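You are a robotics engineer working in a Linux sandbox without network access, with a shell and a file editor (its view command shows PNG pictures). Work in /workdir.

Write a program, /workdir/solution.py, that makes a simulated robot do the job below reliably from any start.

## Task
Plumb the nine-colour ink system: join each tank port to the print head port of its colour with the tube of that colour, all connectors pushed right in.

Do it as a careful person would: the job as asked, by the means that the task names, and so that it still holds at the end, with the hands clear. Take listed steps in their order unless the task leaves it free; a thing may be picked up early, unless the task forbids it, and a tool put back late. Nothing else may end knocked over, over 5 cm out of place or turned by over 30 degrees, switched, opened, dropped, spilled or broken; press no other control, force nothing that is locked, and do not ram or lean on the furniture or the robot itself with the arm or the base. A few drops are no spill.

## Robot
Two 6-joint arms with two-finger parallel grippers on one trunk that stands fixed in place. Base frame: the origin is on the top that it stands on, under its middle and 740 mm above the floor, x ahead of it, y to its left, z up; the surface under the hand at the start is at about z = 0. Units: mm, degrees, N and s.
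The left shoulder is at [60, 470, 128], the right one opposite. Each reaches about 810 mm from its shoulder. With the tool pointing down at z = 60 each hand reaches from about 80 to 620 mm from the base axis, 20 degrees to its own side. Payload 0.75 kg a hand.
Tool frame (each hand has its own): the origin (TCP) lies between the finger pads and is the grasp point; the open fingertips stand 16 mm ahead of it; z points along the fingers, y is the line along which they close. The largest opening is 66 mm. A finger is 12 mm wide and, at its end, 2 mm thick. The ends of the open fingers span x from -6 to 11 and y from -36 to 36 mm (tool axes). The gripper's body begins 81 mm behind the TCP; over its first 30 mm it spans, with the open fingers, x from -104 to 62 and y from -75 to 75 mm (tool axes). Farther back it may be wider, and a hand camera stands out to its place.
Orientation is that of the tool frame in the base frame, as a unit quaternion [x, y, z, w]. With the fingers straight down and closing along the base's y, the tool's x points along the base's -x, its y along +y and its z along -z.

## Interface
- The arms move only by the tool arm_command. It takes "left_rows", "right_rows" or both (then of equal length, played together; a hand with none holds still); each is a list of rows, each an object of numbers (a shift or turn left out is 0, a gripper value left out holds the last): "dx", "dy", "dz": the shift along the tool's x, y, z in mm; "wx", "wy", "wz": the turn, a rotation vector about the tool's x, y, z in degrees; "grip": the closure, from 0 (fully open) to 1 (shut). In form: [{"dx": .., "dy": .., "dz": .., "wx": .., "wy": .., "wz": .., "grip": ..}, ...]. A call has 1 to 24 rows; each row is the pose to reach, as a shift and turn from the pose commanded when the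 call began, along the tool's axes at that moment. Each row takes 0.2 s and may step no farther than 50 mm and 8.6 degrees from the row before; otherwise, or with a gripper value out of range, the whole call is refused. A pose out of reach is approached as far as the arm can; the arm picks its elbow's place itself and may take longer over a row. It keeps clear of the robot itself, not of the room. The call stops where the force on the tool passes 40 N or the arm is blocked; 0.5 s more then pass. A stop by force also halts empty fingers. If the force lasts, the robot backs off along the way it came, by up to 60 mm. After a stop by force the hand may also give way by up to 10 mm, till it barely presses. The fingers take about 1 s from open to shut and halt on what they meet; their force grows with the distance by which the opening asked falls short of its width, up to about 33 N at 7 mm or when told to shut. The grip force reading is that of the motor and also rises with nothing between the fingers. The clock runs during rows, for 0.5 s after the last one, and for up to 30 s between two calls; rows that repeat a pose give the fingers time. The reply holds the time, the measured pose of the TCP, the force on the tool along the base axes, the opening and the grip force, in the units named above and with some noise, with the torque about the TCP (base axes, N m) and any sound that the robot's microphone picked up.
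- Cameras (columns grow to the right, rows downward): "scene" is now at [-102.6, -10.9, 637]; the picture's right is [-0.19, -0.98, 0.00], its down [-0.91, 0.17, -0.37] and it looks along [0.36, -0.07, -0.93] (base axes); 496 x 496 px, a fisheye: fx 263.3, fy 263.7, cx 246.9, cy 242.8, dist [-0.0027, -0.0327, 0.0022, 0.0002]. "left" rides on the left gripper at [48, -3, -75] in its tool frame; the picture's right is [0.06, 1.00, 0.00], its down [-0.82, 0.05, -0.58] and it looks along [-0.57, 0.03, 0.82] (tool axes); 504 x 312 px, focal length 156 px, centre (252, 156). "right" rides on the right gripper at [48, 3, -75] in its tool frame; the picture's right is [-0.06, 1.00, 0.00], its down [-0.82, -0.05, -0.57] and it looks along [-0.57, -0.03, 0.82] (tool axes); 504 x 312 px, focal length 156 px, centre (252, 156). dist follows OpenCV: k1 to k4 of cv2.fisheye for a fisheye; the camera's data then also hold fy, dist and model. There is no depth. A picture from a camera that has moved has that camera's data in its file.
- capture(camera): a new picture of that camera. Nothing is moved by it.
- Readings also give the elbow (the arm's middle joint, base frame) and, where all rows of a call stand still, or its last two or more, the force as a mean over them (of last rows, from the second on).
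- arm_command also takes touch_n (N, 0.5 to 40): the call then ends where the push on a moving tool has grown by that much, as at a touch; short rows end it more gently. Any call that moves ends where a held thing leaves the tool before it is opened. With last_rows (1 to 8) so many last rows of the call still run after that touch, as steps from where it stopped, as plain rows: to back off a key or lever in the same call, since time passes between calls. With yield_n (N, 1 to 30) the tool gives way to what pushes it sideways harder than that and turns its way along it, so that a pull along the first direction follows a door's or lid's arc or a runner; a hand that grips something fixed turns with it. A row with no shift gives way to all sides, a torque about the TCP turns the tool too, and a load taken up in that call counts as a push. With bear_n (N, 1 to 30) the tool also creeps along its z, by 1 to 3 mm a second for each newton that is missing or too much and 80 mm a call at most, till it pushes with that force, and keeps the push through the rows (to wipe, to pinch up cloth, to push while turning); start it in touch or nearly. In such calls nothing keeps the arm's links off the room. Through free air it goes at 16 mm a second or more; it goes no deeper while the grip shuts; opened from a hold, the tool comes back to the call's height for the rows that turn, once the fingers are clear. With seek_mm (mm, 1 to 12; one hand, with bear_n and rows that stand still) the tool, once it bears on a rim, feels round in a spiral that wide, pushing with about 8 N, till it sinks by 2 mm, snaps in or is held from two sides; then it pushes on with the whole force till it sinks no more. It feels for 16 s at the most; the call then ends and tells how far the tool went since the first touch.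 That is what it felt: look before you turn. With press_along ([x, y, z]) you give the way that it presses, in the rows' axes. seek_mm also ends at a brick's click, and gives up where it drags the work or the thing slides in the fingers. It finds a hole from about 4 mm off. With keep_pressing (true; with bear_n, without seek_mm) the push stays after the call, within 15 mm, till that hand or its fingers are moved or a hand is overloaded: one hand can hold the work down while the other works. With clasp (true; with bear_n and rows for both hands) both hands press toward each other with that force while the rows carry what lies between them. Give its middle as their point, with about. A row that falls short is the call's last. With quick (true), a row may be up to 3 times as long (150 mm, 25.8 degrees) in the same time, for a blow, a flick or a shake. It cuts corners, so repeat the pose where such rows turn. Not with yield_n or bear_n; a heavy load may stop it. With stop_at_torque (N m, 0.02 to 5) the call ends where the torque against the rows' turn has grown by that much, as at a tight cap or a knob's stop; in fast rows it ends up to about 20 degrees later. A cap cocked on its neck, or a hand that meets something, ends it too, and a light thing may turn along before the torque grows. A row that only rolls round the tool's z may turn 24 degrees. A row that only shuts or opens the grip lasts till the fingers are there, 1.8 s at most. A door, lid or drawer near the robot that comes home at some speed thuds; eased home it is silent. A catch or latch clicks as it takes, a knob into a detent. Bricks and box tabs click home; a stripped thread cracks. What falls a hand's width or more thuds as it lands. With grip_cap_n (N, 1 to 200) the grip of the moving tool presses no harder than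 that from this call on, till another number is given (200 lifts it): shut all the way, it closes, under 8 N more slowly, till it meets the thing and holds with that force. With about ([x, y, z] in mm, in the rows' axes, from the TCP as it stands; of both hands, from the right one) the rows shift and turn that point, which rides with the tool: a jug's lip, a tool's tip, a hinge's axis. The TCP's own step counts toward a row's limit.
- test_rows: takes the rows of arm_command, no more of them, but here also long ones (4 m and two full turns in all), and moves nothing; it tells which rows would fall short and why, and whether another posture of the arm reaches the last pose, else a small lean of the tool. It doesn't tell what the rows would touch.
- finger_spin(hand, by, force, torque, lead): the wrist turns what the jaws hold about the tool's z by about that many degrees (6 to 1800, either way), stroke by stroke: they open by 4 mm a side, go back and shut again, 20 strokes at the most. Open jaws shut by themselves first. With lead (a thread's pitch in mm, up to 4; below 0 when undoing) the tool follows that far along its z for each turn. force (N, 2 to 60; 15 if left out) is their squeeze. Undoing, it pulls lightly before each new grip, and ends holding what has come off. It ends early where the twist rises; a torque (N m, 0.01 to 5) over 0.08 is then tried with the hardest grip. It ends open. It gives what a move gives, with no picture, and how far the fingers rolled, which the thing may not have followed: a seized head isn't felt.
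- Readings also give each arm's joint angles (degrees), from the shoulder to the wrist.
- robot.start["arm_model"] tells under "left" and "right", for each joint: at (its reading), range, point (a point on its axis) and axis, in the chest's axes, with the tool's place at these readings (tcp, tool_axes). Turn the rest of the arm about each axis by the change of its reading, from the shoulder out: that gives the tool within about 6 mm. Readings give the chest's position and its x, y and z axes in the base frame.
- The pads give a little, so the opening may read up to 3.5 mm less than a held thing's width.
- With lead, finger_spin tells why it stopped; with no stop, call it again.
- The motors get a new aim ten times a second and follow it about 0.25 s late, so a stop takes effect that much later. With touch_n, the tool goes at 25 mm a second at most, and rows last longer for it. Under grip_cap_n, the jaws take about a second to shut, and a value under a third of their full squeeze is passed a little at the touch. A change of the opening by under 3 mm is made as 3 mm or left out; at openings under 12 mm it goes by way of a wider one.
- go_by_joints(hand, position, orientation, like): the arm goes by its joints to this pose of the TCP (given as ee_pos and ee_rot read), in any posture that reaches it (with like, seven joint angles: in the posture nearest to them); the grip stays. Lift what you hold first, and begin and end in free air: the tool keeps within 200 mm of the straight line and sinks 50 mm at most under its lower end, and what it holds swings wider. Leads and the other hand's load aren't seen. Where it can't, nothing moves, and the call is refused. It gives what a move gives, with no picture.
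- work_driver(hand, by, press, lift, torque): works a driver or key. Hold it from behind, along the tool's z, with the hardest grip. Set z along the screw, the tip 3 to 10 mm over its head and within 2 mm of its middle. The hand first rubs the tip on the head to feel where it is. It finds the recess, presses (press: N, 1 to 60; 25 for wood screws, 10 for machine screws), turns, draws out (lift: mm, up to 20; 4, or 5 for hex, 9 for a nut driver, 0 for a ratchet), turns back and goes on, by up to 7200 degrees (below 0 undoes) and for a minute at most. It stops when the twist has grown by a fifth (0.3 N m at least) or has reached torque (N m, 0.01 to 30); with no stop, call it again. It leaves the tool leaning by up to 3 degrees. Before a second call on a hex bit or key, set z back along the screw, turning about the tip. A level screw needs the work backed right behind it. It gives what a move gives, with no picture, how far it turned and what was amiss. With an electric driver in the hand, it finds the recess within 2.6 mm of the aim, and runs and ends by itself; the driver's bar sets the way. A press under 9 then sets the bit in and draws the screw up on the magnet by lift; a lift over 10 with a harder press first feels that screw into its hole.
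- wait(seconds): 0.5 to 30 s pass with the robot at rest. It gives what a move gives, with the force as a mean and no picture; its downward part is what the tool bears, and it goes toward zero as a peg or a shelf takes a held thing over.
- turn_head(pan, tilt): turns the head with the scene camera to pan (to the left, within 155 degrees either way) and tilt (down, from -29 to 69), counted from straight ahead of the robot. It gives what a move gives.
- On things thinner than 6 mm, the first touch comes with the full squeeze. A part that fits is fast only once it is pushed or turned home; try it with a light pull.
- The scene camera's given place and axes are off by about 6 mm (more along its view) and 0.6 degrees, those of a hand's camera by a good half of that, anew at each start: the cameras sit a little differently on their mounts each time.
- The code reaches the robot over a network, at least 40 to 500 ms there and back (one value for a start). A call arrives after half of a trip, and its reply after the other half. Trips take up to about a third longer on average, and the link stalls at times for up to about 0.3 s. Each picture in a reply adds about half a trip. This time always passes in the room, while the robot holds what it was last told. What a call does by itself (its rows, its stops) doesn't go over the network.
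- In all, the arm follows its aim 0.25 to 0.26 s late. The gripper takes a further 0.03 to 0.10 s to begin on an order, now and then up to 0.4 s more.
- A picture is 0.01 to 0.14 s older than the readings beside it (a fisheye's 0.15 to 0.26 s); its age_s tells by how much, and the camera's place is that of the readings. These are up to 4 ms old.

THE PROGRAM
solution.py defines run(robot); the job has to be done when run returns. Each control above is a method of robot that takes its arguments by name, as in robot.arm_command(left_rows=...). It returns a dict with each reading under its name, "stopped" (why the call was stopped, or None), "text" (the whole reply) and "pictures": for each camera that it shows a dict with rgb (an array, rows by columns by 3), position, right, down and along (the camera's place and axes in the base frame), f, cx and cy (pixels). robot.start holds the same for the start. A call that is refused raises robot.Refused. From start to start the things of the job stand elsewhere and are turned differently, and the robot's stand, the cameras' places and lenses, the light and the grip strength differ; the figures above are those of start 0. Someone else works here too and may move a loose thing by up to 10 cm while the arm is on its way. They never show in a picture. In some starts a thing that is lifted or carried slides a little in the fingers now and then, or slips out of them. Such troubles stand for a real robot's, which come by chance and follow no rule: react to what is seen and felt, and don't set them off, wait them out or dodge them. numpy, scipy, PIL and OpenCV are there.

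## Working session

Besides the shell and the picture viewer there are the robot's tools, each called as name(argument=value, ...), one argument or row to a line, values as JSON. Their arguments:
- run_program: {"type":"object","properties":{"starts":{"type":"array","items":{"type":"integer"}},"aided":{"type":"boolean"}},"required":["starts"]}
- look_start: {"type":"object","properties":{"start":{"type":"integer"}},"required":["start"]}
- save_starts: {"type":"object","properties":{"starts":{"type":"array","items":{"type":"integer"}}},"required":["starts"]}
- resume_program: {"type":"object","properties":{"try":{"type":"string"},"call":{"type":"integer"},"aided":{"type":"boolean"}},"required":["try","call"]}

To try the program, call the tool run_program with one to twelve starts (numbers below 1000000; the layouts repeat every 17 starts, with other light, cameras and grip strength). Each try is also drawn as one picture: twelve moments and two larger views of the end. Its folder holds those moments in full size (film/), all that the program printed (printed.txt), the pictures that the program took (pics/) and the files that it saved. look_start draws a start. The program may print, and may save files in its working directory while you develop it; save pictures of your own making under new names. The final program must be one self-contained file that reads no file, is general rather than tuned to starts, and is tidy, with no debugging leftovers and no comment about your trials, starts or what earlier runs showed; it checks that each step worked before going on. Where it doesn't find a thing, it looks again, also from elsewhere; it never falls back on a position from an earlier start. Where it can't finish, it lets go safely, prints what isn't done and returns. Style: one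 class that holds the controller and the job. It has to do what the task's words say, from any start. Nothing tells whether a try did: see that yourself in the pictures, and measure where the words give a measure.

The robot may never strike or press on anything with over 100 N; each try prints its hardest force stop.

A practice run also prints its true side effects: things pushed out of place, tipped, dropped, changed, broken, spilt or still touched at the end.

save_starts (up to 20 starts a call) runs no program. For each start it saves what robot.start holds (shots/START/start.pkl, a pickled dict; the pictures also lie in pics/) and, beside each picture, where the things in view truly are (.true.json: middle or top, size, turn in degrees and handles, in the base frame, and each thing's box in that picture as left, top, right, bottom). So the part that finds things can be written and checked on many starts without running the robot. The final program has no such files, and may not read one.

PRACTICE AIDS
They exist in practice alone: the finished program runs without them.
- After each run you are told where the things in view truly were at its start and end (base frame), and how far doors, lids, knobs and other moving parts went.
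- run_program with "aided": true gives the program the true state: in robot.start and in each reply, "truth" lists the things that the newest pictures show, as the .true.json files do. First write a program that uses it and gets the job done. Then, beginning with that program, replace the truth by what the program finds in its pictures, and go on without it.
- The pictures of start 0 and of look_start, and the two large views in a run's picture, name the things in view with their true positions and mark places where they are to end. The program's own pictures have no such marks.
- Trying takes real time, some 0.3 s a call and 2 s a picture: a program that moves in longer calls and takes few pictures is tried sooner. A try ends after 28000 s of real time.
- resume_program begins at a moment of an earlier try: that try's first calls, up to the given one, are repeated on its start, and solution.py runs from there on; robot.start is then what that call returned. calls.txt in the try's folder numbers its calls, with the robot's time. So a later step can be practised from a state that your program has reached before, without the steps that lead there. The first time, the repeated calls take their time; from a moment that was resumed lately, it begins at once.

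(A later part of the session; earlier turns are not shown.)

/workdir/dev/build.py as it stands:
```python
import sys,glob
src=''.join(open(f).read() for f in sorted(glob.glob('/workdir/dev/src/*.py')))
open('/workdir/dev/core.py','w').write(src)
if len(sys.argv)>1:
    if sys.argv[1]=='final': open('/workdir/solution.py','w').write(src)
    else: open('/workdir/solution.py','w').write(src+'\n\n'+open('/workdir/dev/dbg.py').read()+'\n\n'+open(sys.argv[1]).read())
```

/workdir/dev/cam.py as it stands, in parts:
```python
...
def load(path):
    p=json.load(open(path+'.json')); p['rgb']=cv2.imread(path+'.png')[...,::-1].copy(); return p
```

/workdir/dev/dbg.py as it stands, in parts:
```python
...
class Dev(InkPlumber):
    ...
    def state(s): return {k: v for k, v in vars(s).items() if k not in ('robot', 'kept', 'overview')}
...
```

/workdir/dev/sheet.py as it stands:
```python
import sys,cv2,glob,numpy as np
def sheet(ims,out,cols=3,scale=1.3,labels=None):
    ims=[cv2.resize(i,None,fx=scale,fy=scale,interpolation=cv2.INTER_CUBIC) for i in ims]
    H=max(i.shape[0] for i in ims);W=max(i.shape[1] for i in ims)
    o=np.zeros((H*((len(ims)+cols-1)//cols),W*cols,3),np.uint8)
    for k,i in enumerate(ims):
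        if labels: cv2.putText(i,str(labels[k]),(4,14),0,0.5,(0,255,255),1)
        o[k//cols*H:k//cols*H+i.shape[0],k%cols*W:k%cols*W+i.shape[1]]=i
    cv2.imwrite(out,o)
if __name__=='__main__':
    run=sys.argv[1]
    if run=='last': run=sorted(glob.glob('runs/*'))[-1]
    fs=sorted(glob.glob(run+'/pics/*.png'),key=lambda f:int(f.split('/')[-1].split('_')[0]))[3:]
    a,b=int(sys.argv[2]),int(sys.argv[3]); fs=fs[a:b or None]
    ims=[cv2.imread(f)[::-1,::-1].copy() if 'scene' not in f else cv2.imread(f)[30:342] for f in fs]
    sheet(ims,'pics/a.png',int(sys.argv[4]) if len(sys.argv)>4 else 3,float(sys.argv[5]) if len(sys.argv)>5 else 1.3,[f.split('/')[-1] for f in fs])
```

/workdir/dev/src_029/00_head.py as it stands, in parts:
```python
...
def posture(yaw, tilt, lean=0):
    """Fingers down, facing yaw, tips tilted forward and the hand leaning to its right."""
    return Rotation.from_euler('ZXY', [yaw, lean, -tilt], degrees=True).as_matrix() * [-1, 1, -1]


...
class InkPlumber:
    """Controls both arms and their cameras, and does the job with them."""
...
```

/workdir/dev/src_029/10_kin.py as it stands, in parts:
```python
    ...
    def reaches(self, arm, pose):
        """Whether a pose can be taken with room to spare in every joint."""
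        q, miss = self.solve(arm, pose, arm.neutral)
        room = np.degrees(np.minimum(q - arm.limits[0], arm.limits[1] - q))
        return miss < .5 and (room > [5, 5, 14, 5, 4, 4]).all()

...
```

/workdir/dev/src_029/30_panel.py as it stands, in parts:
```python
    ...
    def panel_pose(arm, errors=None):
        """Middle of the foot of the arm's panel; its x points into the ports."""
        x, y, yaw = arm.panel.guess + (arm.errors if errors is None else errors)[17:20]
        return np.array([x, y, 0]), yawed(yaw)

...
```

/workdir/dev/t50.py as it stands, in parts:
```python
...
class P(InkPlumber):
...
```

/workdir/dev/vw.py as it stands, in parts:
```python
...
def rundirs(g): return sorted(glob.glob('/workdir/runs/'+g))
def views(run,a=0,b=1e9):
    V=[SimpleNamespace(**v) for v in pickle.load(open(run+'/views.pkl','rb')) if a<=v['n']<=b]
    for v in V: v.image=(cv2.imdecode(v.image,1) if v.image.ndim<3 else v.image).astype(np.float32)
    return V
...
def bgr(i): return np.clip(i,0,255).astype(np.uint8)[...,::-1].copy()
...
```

```bash
cd /workdir/dev; cat src/50_grasp.py
```

```text
    # ---------------------------------------------------------------- grasping

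    def hits_panel(self, pose):
        """Whether the hand would touch a panel, what stands behind it or what is plugged into it."""
        corners = np.r_[grid([-104, -20, 62], [-75, 0, 75], [-81, -111]), grid([-12, 12], [-38, 38], [-45]),
                        grid([-12, 18], [-22, 22], [-20]), grid([-1, 10], [-13, 13], [16])]
        for server, height in zip(self.arms, (135, 85)):
            origin, frame = self.panel_pose(server)
            x, y, z = ((corners @ pose[1].T + pose[0] - origin) @ frame).T
            hits = (np.abs(y) < 4.5 * server.panel.pitch + 25) & ((x > -3) & (z < 72) | (x > 8) & (z < height + 6))
            for ink in server.plugged:
                across = (self.port(server, ink)[0] - origin) @ frame[:, 1]
                hits |= (np.abs(y - across) < 28) & (x > -42) & (z < 58)
            if hits.any():
                return True
        return False

    @staticmethod
    def seat(lean=0):
        """The pose in the tool's frame of a connector that is taken with a fingertip on the table."""
        lie, lean = posture(0, TILT).T, np.radians(abs(lean))
        depth = (RADIUS - 8 * np.sin(lean)) / np.cos(lean)
        return [9.2, 0, 16] + lie @ [9.5, 0, depth], lie

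    def grasp_at(self, thing, swing, lean, pitch=0):
        """The tool's pose around a thing on the table. The swing is by how far it faces another way."""
        axes = posture(thing.yaw + swing, TILT + pitch, lean)
        middle, lie = self.seat(lean)
        return thing.place - 5 * thing.ahead - axes @ (middle - 5 * lie[:, 0]), axes

    def can_grasp(self, arm, thing, grasp):
        pose = self.grasp_at(thing, *grasp)
        clearance = (grid([-104, 62], [-75, 75], [-81]) @ pose[1][2]).min() + pose[0][2]
        return (clearance > 18 and not self.hits_panel(pose) and self.reaches(arm, pose)
                and self.reaches(arm, raised(pose, 40)) and self.clears_robot(arm, pose))

    def plan_grasp(self, arm, connector):
        """The straightest swing, lean and pitch with which a connector can be taken from behind, if any."""
        pitch = np.clip(connector.pitch * 1.1, -34, 20)
        grasps = grid([0, -8, 8, -16, 16, -24, 24], np.arange(-24, 25, 6), np.unique([0, pitch / 2, pitch]))
        grasps = grasps[(np.abs(grasps - [0, 0, pitch]) @ [1, 1, 3]).argsort(kind='stable')].tolist()
        return next((grasp for grasp in grasps if self.can_grasp(arm, connector, grasp)), None)

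    def sidesteps(self, view, connector, lean):
        """Pairs of how much lies under the fingers and how far a connector is pushed aside, best first."""
        across = np.arange(-30, 31.)
        taken = self.on_table(view, view.taken, [*connector.place[:2], connector.yaw],
                              grid(np.arange(-12, 5, 2), across), 3).reshape(-1, len(across)).mean(0)
        taken[(np.abs(across) < 9) | (across * lean > 0) & (abs(lean) > 10)] = 0
        return sorted((taken[np.abs(across - step) < 14].sum() + abs(step) / 8, step)
                      for step in (0, -8, 8, -14, 14))

    def close_on(self, arm, thing, grasp, steps=(0,)):
        """Goes down around a thing, if flat till a finger is on the table, and closes on it. It is first
        pushed aside by one of the steps, and by the next if a finger comes down on something."""
        place, axes = self.grasp_at(thing, *grasp)
        slant = posture(thing.yaw + grasp[0], 0, grasp[1])[:, 2]
        table = np.median(arm.table[-3:] or [1.5])
        opening = SNUG + abs((grasp[0] + 90) % 180 - 90) / 4
        stand = (opening - 12) / 2 * abs(np.sin(np.radians(grasp[1])))  # a leaning hand sinks as it closes
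        above = lambda height, step=0: (
            place + UP * table + slant / slant[2] * (height + stand) + step * thing.aside, axes)
        self.glide(arm, above(32), above(22), gain=1, grip=opening)
        self.glide(arm, above(9))
        before = 0
        for step in steps:
            if step != before:
                self.move(arm, above(7.5, before), above(7.5, step))
            before = step
            for below in (0,) if thing.pitch else (2.5, 5, 7.5):
                self.move(arm, above(-below, step))
                excess = self.tool(arm)[0][2] - place[2] - table - stand
                if excess > 1.3 - below:
                    break
            self.note('down', step, '%.1f' % (table + excess))
            if excess < 2.8:
                break
        touched = excess < 2.8 and not thing.pitch
        if touched:
            arm.table.append(table + excess)
        if grasp[1]:
            self.push(arm, self.tool(arm), -4 * UP)
        else:
            self.relax(arm)
        self.set_grip(arm, 0)
        self.note('closed', 'table %.1f' % (table + excess), '%.1f' % (self.tool(arm)[0][2] - place[2]), arm.width, arm.squeeze)
        arm.held = SimpleNamespace(ink=None, sure=touched and excess > -2.8, lifted=above(32, step))

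    def hold(self, arm, ink, lean=0):
        """Starts a record of how a connector sits in the fingers. The heights at which they have
        met the table tell how much farther from the camera they are than they seem."""
        middle, lie = self.seat(lean)
        arm.held.ink, arm.held.change = ink, np.zeros(5)
        arm.held.seat = middle - lie[:, 2] * np.median(arm.table[:3] or [1.5]), lie

    @staticmethod
    def check_hold(arm):
        if not (10 < arm.width < 14.5 and arm.squeeze > 12):
            raise Setback('its connector is not in the fingers')

    def hover(self, arm, ink, connector):
        """Takes a close look from the pose above a connector. Returns the view, and the connector
        if it shows well enough."""
        for _ in range(2):
            grasp = self.plan_grasp(arm, connector)
            if grasp is None:
                break
            self.travel(arm, raised(self.grasp_at(connector, *grasp), 40), grip=OPENING)
            view, before = self.classify(self.look(arm)), connector
            connector = self.find_connector(view, ink, before.place, 30, before)
            if connector is None or connector.score < (FAINT if before.score > CLEAR else CLEAR):
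                break
            if abs(wrapped(connector.yaw - before.yaw)) < 40:
                return view, self.fit_outline(view, ink, connector)
        return None, None

    def take_connector(self, arm, ink, connector, fussy):
        """Takes up a connector, or returns False if it is out of reach or, when fussy, hemmed in."""
        if fussy and connector.covered:
            self.note('covered')
            return False
        view, connector = self.hover(arm, ink, connector)
        grasp = connector and self.plan_grasp(arm, connector)
        if grasp is None:
            return False
        place, axes = self.grasp_at(connector, *grasp)
        steps = [(crowd, step) for crowd, step in self.sidesteps(view, connector, grasp[1])
                 if not self.hits_panel((place + step * connector.aside, axes))]
        self.note('steps', np.array(steps[:2]).ravel())
        if fussy and (steps[0][0] > 3 or np.abs(grasp[:2]).sum() >= 40):
            return False
        self.close_on(arm, connector, grasp, [step for _, step in steps[:2]])
        self.check_hold(arm)
        self.hold(arm, ink, grasp[1])
        self.move(arm, arm.held.lifted, raised(arm.held.lifted, 45))
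        self.check_hold(arm)
        return True

    def slack(self, arm, ink, thing):
        """How much of a tube is to spare between a thing and the tube's other end, if that is fixed."""
        other = self.other(arm)
        return TUBE - np.linalg.norm(thing.place - self.port(other, ink)[0]) * (ink in other.plugged)

    def free_spots(self, arm, ink):
        """Places at which a connector can be laid down and taken straight, bare and near ones first."""
        view = arm.overview
        poses = grid(np.arange(240., 401, 20), 100 + arm.side * np.arange(80, 361, 20), [70 * arm.side])
        room = grid(np.arange(-40, 25, 4), np.arange(-28, 29, 4))
        spots = [lying(*pose) for pose in poses]
        cost = (15 * self.on_table(view, view.taken, poses, room, 3).mean((1, 2))
                + [self.overhead(ink, spot) for spot in spots] + (poses[:, 0] < 270) / 2
                + np.linalg.norm(poses[:, :2] - arm.known[ink].place[:2], axis=1) / 150)
        return (spots[i] for i in cost.argsort()
                if self.slack(arm, ink, spots[i]) > 50 and self.can_grasp(arm, spots[i], [0, 0]))

    def plan_shift(self, arm, ink, connector):
        """Where and how to take a connector's tube, and where to lay that piece and the connector."""
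        spots = list(islice(self.free_spots(arm, ink), 20))
        view = self.look_down(arm, connector.place - 50 * connector.ahead)
        path, shows = self.trace_tube(view, ink, connector)
        lengths = 26 + 8 * np.arange(len(path))
        flanks = grid(np.arange(-14, 5, 3), [-12, -9, -6, 6, 9, 12])
        cost = lengths / 100 + 8 * self.on_table(view, view.taken, path, flanks, 3).mean((1, 2)) - shows
        sure = (lengths > 40) & (shows > .35) & (shows.cumsum() > (lengths - 70) / 20)
        for i in cost.argsort():
            piece = lying(*path[i])
            for grasp in ([0, 0], [180, 0], [0, -15 * arm.side]):
                if not (sure[i] and self.can_grasp(arm, piece, grasp)):
                    continue
                roll = lambda thing: self.solve(arm, self.grasp_at(thing, *grasp), arm.neutral)[0][5]
                for spot in spots:
                    goal = lying(*(spot.place - lengths[i] * spot.ahead)[:2], spot.yaw)
                    if (self.slack(arm, ink, goal) > lengths[i] + 45 and abs(roll(goal) - roll(piece)) < 2.6
                            and self.can_grasp(arm, goal, grasp)):
                        self.note('shift', lengths[i], path[i], grasp, '%.1f' % cost[i], spot.place[:2])
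                        return piece, grasp, goal, spot
        return None

    def lay_down(self, arm, goal, grasp):
        """Lowers what the hand holds backwards onto the table, so that it comes to lie straight."""
        place, axes = raised(self.grasp_at(goal, *grasp), np.median(arm.table[-3:] or [1.5]))
        self.travel(arm, (place + 40 * goal.ahead + 60 * UP, axes), (place + 3 * UP, axes))

    def shift_by_tube(self, arm, ink, connector):
        """Carries a connector by its tube to a bare spot where the hand can get at it."""
        plan = self.plan_shift(arm, ink, connector)
        if plan is None:
            return
        piece, grasp, goal, spot = plan
        self.travel(arm, raised(self.grasp_at(piece, *grasp), 40), grip=OPENING)
        view = self.classify(self.look(arm))
        colour = cv2.GaussianBlur(view.inks[..., ink], (0, 0), 2)
        poses = grid(np.arange(-14, 14.1, .5), np.arange(-15, 16, 3))
        poses = np.c_[piece.place[:2] + np.outer(poses[:, 0], piece.aside[:2]), piece.yaw + poses[:, 1]]
        shows = self.on_table(view, colour, poses, grid(np.arange(-20, 12, 3), [0]), 3).mean((1, 2))
        self.note('tube', poses[shows.argmax()], '%.2f' % shows.max())
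        if shows.max() < .3:
            raise Setback('its tube is not where it was')
        self.close_on(arm, lying(*poses[shows.argmax()]), grasp)
        if not 1.5 < arm.width < 7:
            raise Setback('the fingers missed its tube')
        self.lay_down(arm, goal, grasp)
        arm.known[ink] = spot
        self.let_go(arm)

    def fetch(self, arm, ink):
        """Takes up the arm's end of a tube, after laying it better if need be."""
        passed_over, fussy = None, True
        for _ in range(7):
            connector = self.locate(arm, ink)
            if passed_over and np.linalg.norm(connector.place - passed_over.place) < 15:
                self.shift_by_tube(arm, ink, connector)
                passed_over, fussy = None, False
            elif self.take_connector(arm, ink, connector, fussy):
                return
            else:
                passed_over = connector
        raise Setback('the hand cannot get at its connector')

    def let_go(self, arm):
        """Lays a connector that the hand carries on a bare spot, opens, and lifts the empty hand."""
        held, arm.held = arm.held, None
        if held and held.ink is not None and arm.width > 1.5 and arm.squeeze > 3:
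            with suppress(Setback):
                spot = next(self.free_spots(arm, held.ink), arm.known[held.ink])
                self.lay_down(arm, spot, self.plan_grasp(arm, spot) or [0, 0])
                arm.known[held.ink] = spot
        with suppress(Setback):
            self.set_grip(arm, SNUG + 1)
            pose = self.tool(arm)
            self.move(arm, raised(pose, max(0, 95 - pose[0][2])))
```

```bash
cd /workdir/dev; grep -n -E '^(#|> )(51[0-9]|52[0-9]|55[0-9]|56[0-9]|57[0-1]) ' ../runs/029_start48/notes.txt | cut -c1-220
```

```text
1079:#510 arm_command {'left_rows': 12} t 695.5 real 2.4 
1081:#511 capture {'camera': 'left'} t None real 0.7 
1082:> 511 found 200 1.54 369 361 88
1083:> 511 covered
1084:#512 arm_command {'left_rows': 7} t 697.9 real 1.6 
1086:#513 capture {'camera': 'left'} t None real 0.7 
1087:> 513 found 200 1.52 371 362 91
1088:#514 arm_command {'left_rows': 6} t 700.4 real 1.9 
1090:#515 capture {'camera': 'left'} t None real 0.7 
1091:> 515 shift 66 [368.6 297.2  78.4] [0, 0] 0.2 [320. 420.]
1092:#516 arm_command {'left_rows': 16} t 704.6 real 3.2 
1094:#517 capture {'camera': 'left'} t None real 0.8 
1095:> 517 tube [364.6 298.   69.4] 0.86
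1096:#518 arm_command {'left_rows': 5} t 706.4 real 2.9 
1098:#519 arm_command {'left_rows': 3} t 707.6 real 3.1 
1100:#520 arm_command {'left_rows': 3} t 708.8 real 4.3 
1102:> 520 down 0 3.0
1103:#521 arm_command {'left_rows': 1} t 709.6 real 1.9 
1104:#522 arm_command {'left_rows': 1} t 710.6 real 4.4 
1105:> 522 closed table 3.0 4.3 2.8 23.9
1106:#523 arm_command {'left_rows': 10} t 713.2 real 12.8 heard: pop, pop
1107:> 523 TEXT heard: pop, pop
1109:#524 arm_command {'left_rows': 1} t 714.2 real 4.2 
1110:#525 arm_command {'left_rows': 4} t 715.6 real 4.1 
1112:#526 arm_command {'left_rows': 15} t 719.4 real 3.4 
1114:#527 capture {'camera': 'left'} t None real 1.0 
1115:> 527 found 200 1.53 295 431 93
1116:#528 arm_command {'left_rows': 18} t 724.0 real 3.8 
1118:#529 capture {'camera': 'left'} t None real 0.8 
1119:> 529 found 30 1.46 294 432 91
1120:> 529 outline [-1.3  0.1  1.3 -6.3]
1165:#550 arm_command {'left_rows': 3} t 751.7 real 1.2 
1167:#551 arm_command {'left_rows': 11} t 754.6 real 2.6 
1169:#552 arm_command {'left_rows': 10} t 757.3 real 2.3 
1171:#553 arm_command {'left_rows': 4} t 758.7 real 1.2 
1173:#554 arm_command {'left_rows': 3} t 759.9 real 1.1 
1175:#555 arm_command {'left_rows': 1} t 760.9 real 2.5 
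1176:> 555 reseat teal 12.0
1177:#556 arm_command {'left_rows': 4} t 762.3 real 2.1 
1178:> 556 push 6 [ 6.3 -0.2  0.7] [-11.4   2.7   3.1] False
1179:#557 arm_command {'left_rows': 4} t 763.7 real 1.6 
1180:> 557 push 11 [ 6.5 -0.2  0.7] [-11.5   1.    3.2] False
1181:#558 arm_command {'left_rows': 1} t 764.5 real 1.2 
1182:#559 arm_command {'left_rows': 3} t 765.7 real 3.7 
1184:> 559 pull [ 6.6 -0.3  0.8] [ 0.3 -0.3  0.8] [ 8.2 -3.1 -1.6]
1185:#560 arm_command {'left_rows': 3} t 766.9 real 4.2 heard: pop
1186:> 560 TEXT heard: pop
1188:#561 arm_command {'left_rows': 17} t 771.2 real 19.1 
1190:#562 arm_command {'left_rows': 1} t 772.2 real 2.8 
1191:#563 arm_command {'left_rows': 4} t 773.6 real 2.2 
1193:#564 arm_command {'left_rows': 15} t 777.2 real 2.2 
1195:#565 arm_command {'left_rows': 9} t 779.6 real 1.9 
1197:#566 arm_command {'left_rows': 4} t 781.0 real 1.2 
1199:#567 arm_command {'left_rows': 3} t 782.2 real 1.0 
1201:#568 arm_command {'left_rows': 1} t 783.3 real 0.9 
1202:> 568 reseat blue 0.0
1203:#569 arm_command {'left_rows': 1} t 784.5 real 1.0 
1204:#570 arm_command {'left_rows': 3} t 785.7 real 0.9 
1206:#571 arm_command {'left_rows': 9} t 788.1 real 1.4 
1208:> 571 plan 0.69 0.61
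1209:> 571 ===== left blue t 788.1
```

```bash
cd /workdir/dev; grep -E '^> ' ../runs/029_start48/notes.txt | awk '$2>=857 && $2<=900' | cut -c1-160 | head -50; cat zv.py; for s in 47 50 54 55 53; do grep -E '^> [0-9]+ shows' ../runs/029_start$s/notes.txt | head -18 | awk '{printf "%s:%s ", $2, $4}'; echo; done
```

```text
> 857 push 19 [11.1 -0.  -0.9] [-17.5   0.1  -1.3] True
> 858 plugged
> 863 shows black 1.00
> 863 shows grey 0.75
> 863 shows blue 0.94
> 863 shows teal 0.99
> 863 shows red 0.99
> 863 shows pink 0.96
> 863 shows yellow 0.95
> 863 shows orange 0.98
> 863 shows green 0.98
> 866 shows black 0.90
> 866 shows grey 0.72
> 866 shows blue 0.15
> 870 reseat blue 0.0
> 872 shows teal 0.99
> 872 shows red 0.99
> 872 shows pink 0.99
> 872 shows yellow 0.96
> 872 shows orange 0.91
> 872 shows green 0.99
> 873 plan 1.18 1.18
> 873 ===== right blue t 1196.5
> 877 found 200 1.50 344 -98 -107
> 877 covered
> 879 found 200 1.31 344 -97 -110
> 883 shift 42 [ 358.7  -58.1 -105.5] [0, 0] 2.9 [ 280. -100.]
> 885 tube [354.9 -57.  -99.5] 0.85
> 888 down 0 2.9
> 890 closed table 2.9 2.7 2.8 23.9
> 891 TEXT heard: pop
> 895 found 200 1.44 253 -103 -132
> 895 grasp [16.0, -12.0, 0.0]
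> 897 found 30 1.50 254 -106 -131
> 897 outline [-0.4  0.4 -1.   1.5]
> 897 grasp [16.0, -12.0, 0.0]
> 897 steps [ 0.  0.  1. -8.]
> 900 down 0 2.2
from vw import *
# zv.py run a b cols [by] : zoom between the fingers
ims=[];L=[]
for run in rundirs(sys.argv[1]):
  for v in views(run,int(sys.argv[2]),int(sys.argv[3])):
    if not v.arm or (len(sys.argv)>5 and v.by not in sys.argv[5].split(',')): continue
    im=v.image[95:215,212:292]; im=255*(im/np.percentile(im,99.8)).clip(0,1)**.7
    ims.append(cv2.resize(bgr(im),None,fx=2.2,fy=2.2,interpolation=cv2.INTER_CUBIC)[::-1,::-1].copy()); L.append('%s:%d'%(run.split('start')[1],v.n))
sheet(ims,'/workdir/pics/a.png',int(sys.argv[4]),1,L)
627:black 627:grey 627:blue 627:teal 627:red 627:pink 627:yellow 627:orange 627:green 630:black 630:grey 630:blue 641:teal 641:red 641:pink 641:yellow 641:orange 641:green 
622:black 622:grey 622:blue 622:teal 622:red 622:pink 622:yellow 622:orange 622:green 625:black 625:grey 625:blue 636:teal 636:red 636:pink 636:yellow 647:orange 647:green 
601:black 601:grey 601:blue 601:teal 601:red 601:pink 601:yellow 601:orange 601:green 604:black 604:grey 604:blue 604:teal 604:red 604:pink 604:yellow 604:orange 604:green 
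591:black 591:grey 591:blue 591:teal 591:red 591:pink 591:yellow 591:orange 591:green 594:black 594:grey 594:blue 594:teal 594:red 594:pink 594:yellow 594:orange 594:green 
573:black 573:grey 573:blue 573:teal 573:red 573:pink 573:yellow 573:orange 573:green 576:black 576:grey 576:blue 576:teal 576:red 576:pink 576:yellow 576:orange 576:green 
```

```bash
cd /workdir/dev; cat vw.py; cat > iv.py <<'E'
from vw import *
ims=[];L=[]
for s,ns in ((50,(622,625)),(54,(601,604)),(55,(591,594)),(48,(863,866))):
  run='/workdir/runs/029_start%d'%s
  for n in ns:
    for v in views(run,n,n):
      ims.append(cv2.resize(bgr(v.image),None,fx=1.5,fy=1.5,interpolation=cv2.INTER_CUBIC)); L.append('%d:%d'%(s,n))
sheet(ims,'/workdir/pics/a.png',2,1,L)
E
python3 iv.py
```

```text
import sys,pickle,glob; sys.path.insert(0,'/workdir/dev')
from core import *
from sheet import sheet
np.set_printoptions(precision=1,suppress=True,linewidth=220)
def rundirs(g): return sorted(glob.glob('/workdir/runs/'+g))
def views(run,a=0,b=1e9):
    V=[SimpleNamespace(**v) for v in pickle.load(open(run+'/views.pkl','rb')) if a<=v['n']<=b]
    for v in V: v.image=(cv2.imdecode(v.image,1) if v.image.ndim<3 else v.image).astype(np.float32)
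    return V
def plumber(run):
    d=InkPlumber.__new__(InkPlumber)
    for f in sorted(glob.glob(run+'/state*.pkl'),key=lambda f:-int(f.split('state')[-1][:-4] or 1e6)):
        try: vars(d).update(pickle.load(open(f,'rb'))[0]); return d
        except EOFError: pass
def ortho(v,x0,x1,y0,y1,z=7,s=1):
    X,Y=np.meshgrid(np.arange(x1,x0,-1/s),np.arange(y1,y0,-1/s),indexing='ij')
    return sample(v.image,project(v,np.dstack([X,Y,X*0+z])))
def bgr(i): return np.clip(i,0,255).astype(np.uint8)[...,::-1].copy()
def up(v): return bgr(v.image[::-1,::-1] if v.arm else v.image[60:372])

def recs(run):
    f=open(run+'/rec.pkl','rb'); R=[]
    while True:
        try: R.append(SimpleNamespace(**pickle.load(f)))
        except EOFError: return R
def bare(s=0):
    return InkPlumber(SimpleNamespace(start=pickle.load(open('/workdir/shots/%d/start.pkl'%s,'rb'))))
```

View /workdir/pics/a.png

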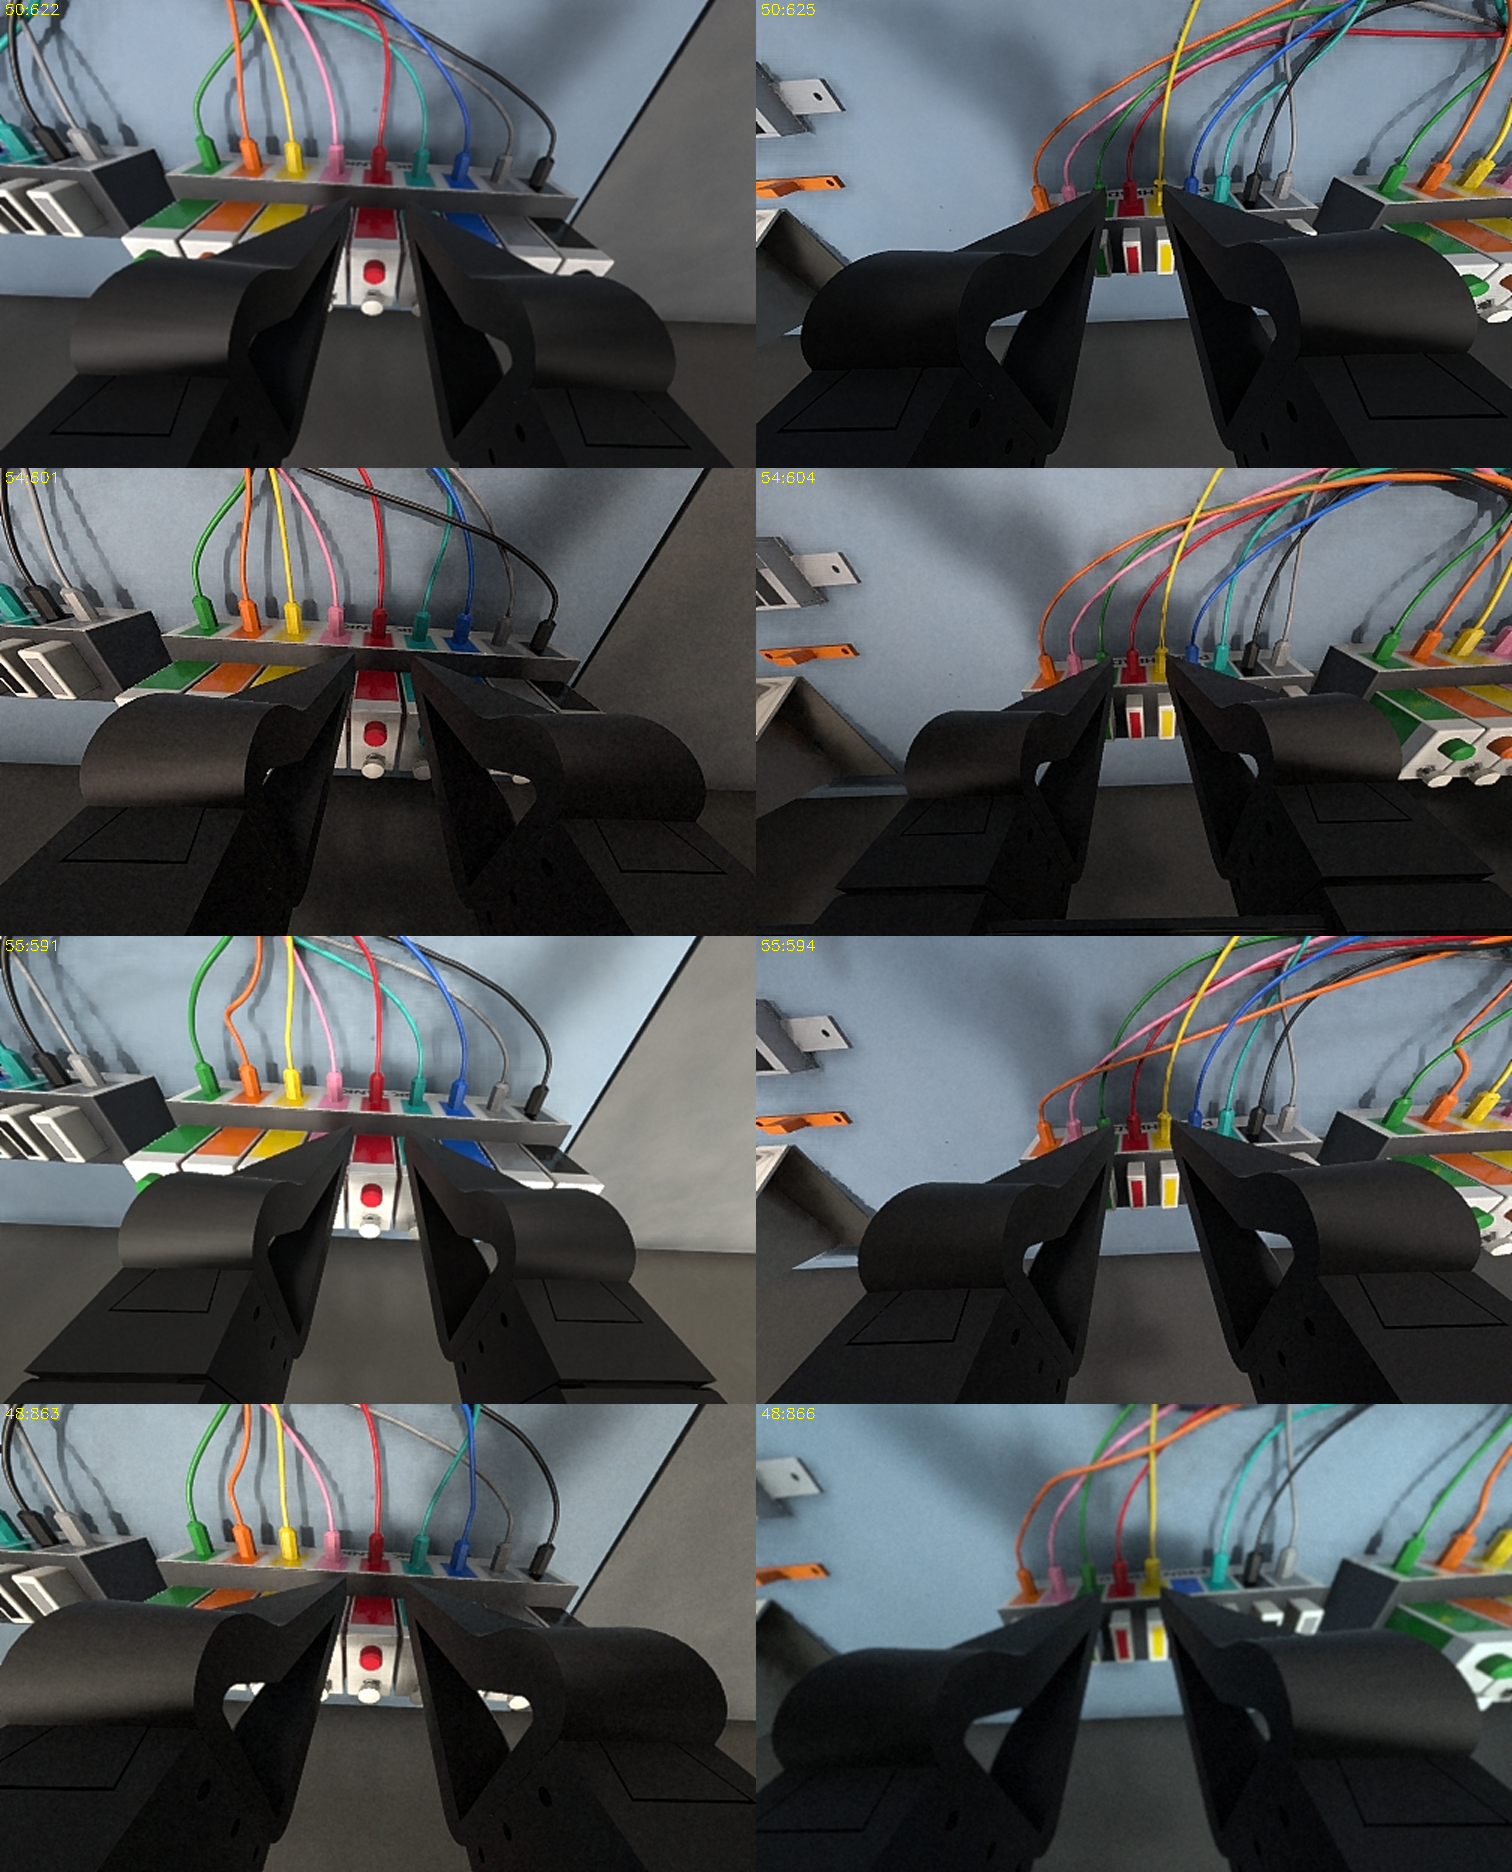

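```bash
cd /workdir/dev; cat > rs.py <<'E'
import glob,re,collections
tot=collections.Counter(); ex=[]
for r in sorted(glob.glob('/workdir/runs/029_start*')):
    L=[l.strip()[2:].split(' ',1) for l in open(r+'/notes.txt') if l.startswith('> ')]
    L=[(int(a),b) for a,b in L]
    txt={n:l for n,l in L if l.startswith('TEXT')}
    cnt=0
    for i,(n,l) in enumerate(L):
        if l.startswith('reseat'):
            w=float(l.split()[-1])
            if w<9: tot['empty']+=1; continue
            cnt+=1
            if cnt>40: break
            j=i+1; P=[]
            while j<len(L) and L[j][1].startswith(('push','TEXT')): P.append(L[j]); j+=1
            last=max([p[0] for p in P]+[n])
            bad=[(k,txt[k][:90]) for k in range(n-3,last+1) if k in txt and L[j][0]!=k]
            pu=[p[1] for p in P if p[1].startswith('push')]
            tot['held']+=1; tot['snap']+=pu[-1].endswith('True'); tot['bad']+=bool(bad); tot['n%d'%len(pu)]+=1
            if bad: ex.append((r[-2:],n,l,bad))
print(tot)
for e in ex[:30]: print(e)
E
python3 rs.py; grep -h 'heard' ../runs/02[5-9]_start*/notes.txt | grep '^#' | sed 's/.*heard/heard/' | cut -c1-50 | sort | uniq -c | sort -rn | head -20; grep -c . /dev/null; for r in ../runs/028_start*; do tail -1 $r/calls.txt | cut -c1-60; done
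```

```text
Counter({'held': 239, 'n2': 165, 'n5': 72, 'empty': 7, 'bad': 3, 'n1': 1, 'n4': 1, 'snap': 0})
('47', 981, 'reseat grey 12.0', [(986, 'TEXT stopped in row 4 (right hand): the force on the tool passed its limit at 40 N (the re')])
('47', 1116, 'reseat black 11.9', [(1121, 'TEXT stopped in row 3 (right hand): the force on the tool passed its limit at 40 N (the re')])
('51', 1059, 'reseat grey 11.8', [(1063, 'TEXT stopped in row 3 (right hand): the force on the tool passed its limit at 40 N (the re')])
    812 heard: snap
    205 heard: pop
      6 heard: pop, pop
      2 heard: thud
      2 heard: pop, thud
      1 heard: pop, pop, thud
      1 heard: pop, pop | stopped in row 7 (right hand): t
      1 heard: pop | stopped in row 9 (right hand): the fo
0
633 855.3 s arm_command
1392 2079.4 s arm_command
640 958.9 s arm_command
841 1140.8 s arm_command
663 878.2 s arm_command
687 1009.9 s arm_command
727 930.0 s arm_command
618 993.2 s arm_command
666 899.8 s arm_command
623 1028.2 s arm_command
705 924.7 s arm_command
774 1254.8 s arm_command
```

```bash
cd /workdir/dev; python3 build.py; cat > rc.py <<'E'
from vw import *
import sys
for run in rundirs('029_start*')+rundirs('028_start*'):
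    f=sorted(glob.glob(run+'/state[0-9]*.pkl'),key=lambda f:int(f.split('state')[-1][:-4]))[0]
    d=InkPlumber.__new__(InkPlumber); vars(d).update(pickle.load(open(f,'rb'))[0])
    out=[]
    for arm in d.arms:
        o,fr=d.panel_pose(arm)
        out.append(str(o[:2].round())+''.join('%d'%d.reaches(arm,(o+fr@[-b,0,h],fr@posture(0,t))) for b,h,t in ((25,180,0),(15,170,10),(20,170,15),(20,170,22),(30,170,22),(10,170,22))))
    print(run[-7:],*out)
E
python3 rc.py
```

```text
start22 [499. 288.]111111 [493. -88.]011111
start30 [497. 299.]111111 [495. -81.]011111
start46 [491. 292.]111111 [489. -80.]011111
start47 [498. 298.]111111 [496. -80.]011111
start48 [489. 295.]111111 [488. -71.]011111
start49 [498. 302.]111111 [497. -76.]001111
start50 [494. 296.]111111 [506. -84.]001111
start51 [495. 297.]111111 [501. -82.]011111
start52 [502. 299.]111111 [501. -75.]001111
start53 [495. 289.]111111 [503. -86.]011111
start54 [499. 292.]111111 [499. -80.]011111
start55 [493. 296.]111111 [496. -76.]001111
start19 [493. 289.]111111 [500. -87.]011111
start22 [499. 288.]111111 [493. -88.]011111
start29 [492. 293.]111111 [489. -79.]011111
start30 [497. 299.]111111 [495. -80.]011111
start31 [488. 295.]111111 [488. -71.]011111
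start33 [496. 297.]111111 [506. -85.]001111
start41 [488. 345.]111111 [504. -34.]000010
start42 [499. 291.]111111 [499. -80.]011111
start43 [494. 294.]111111 [489. -84.]011111
start44 [507. 293.]111111 [495. -80.]011111
start45 [492. 291.]111111 [500. -80.]001111
start46 [491. 292.]111111 [489. -79.]011111
```

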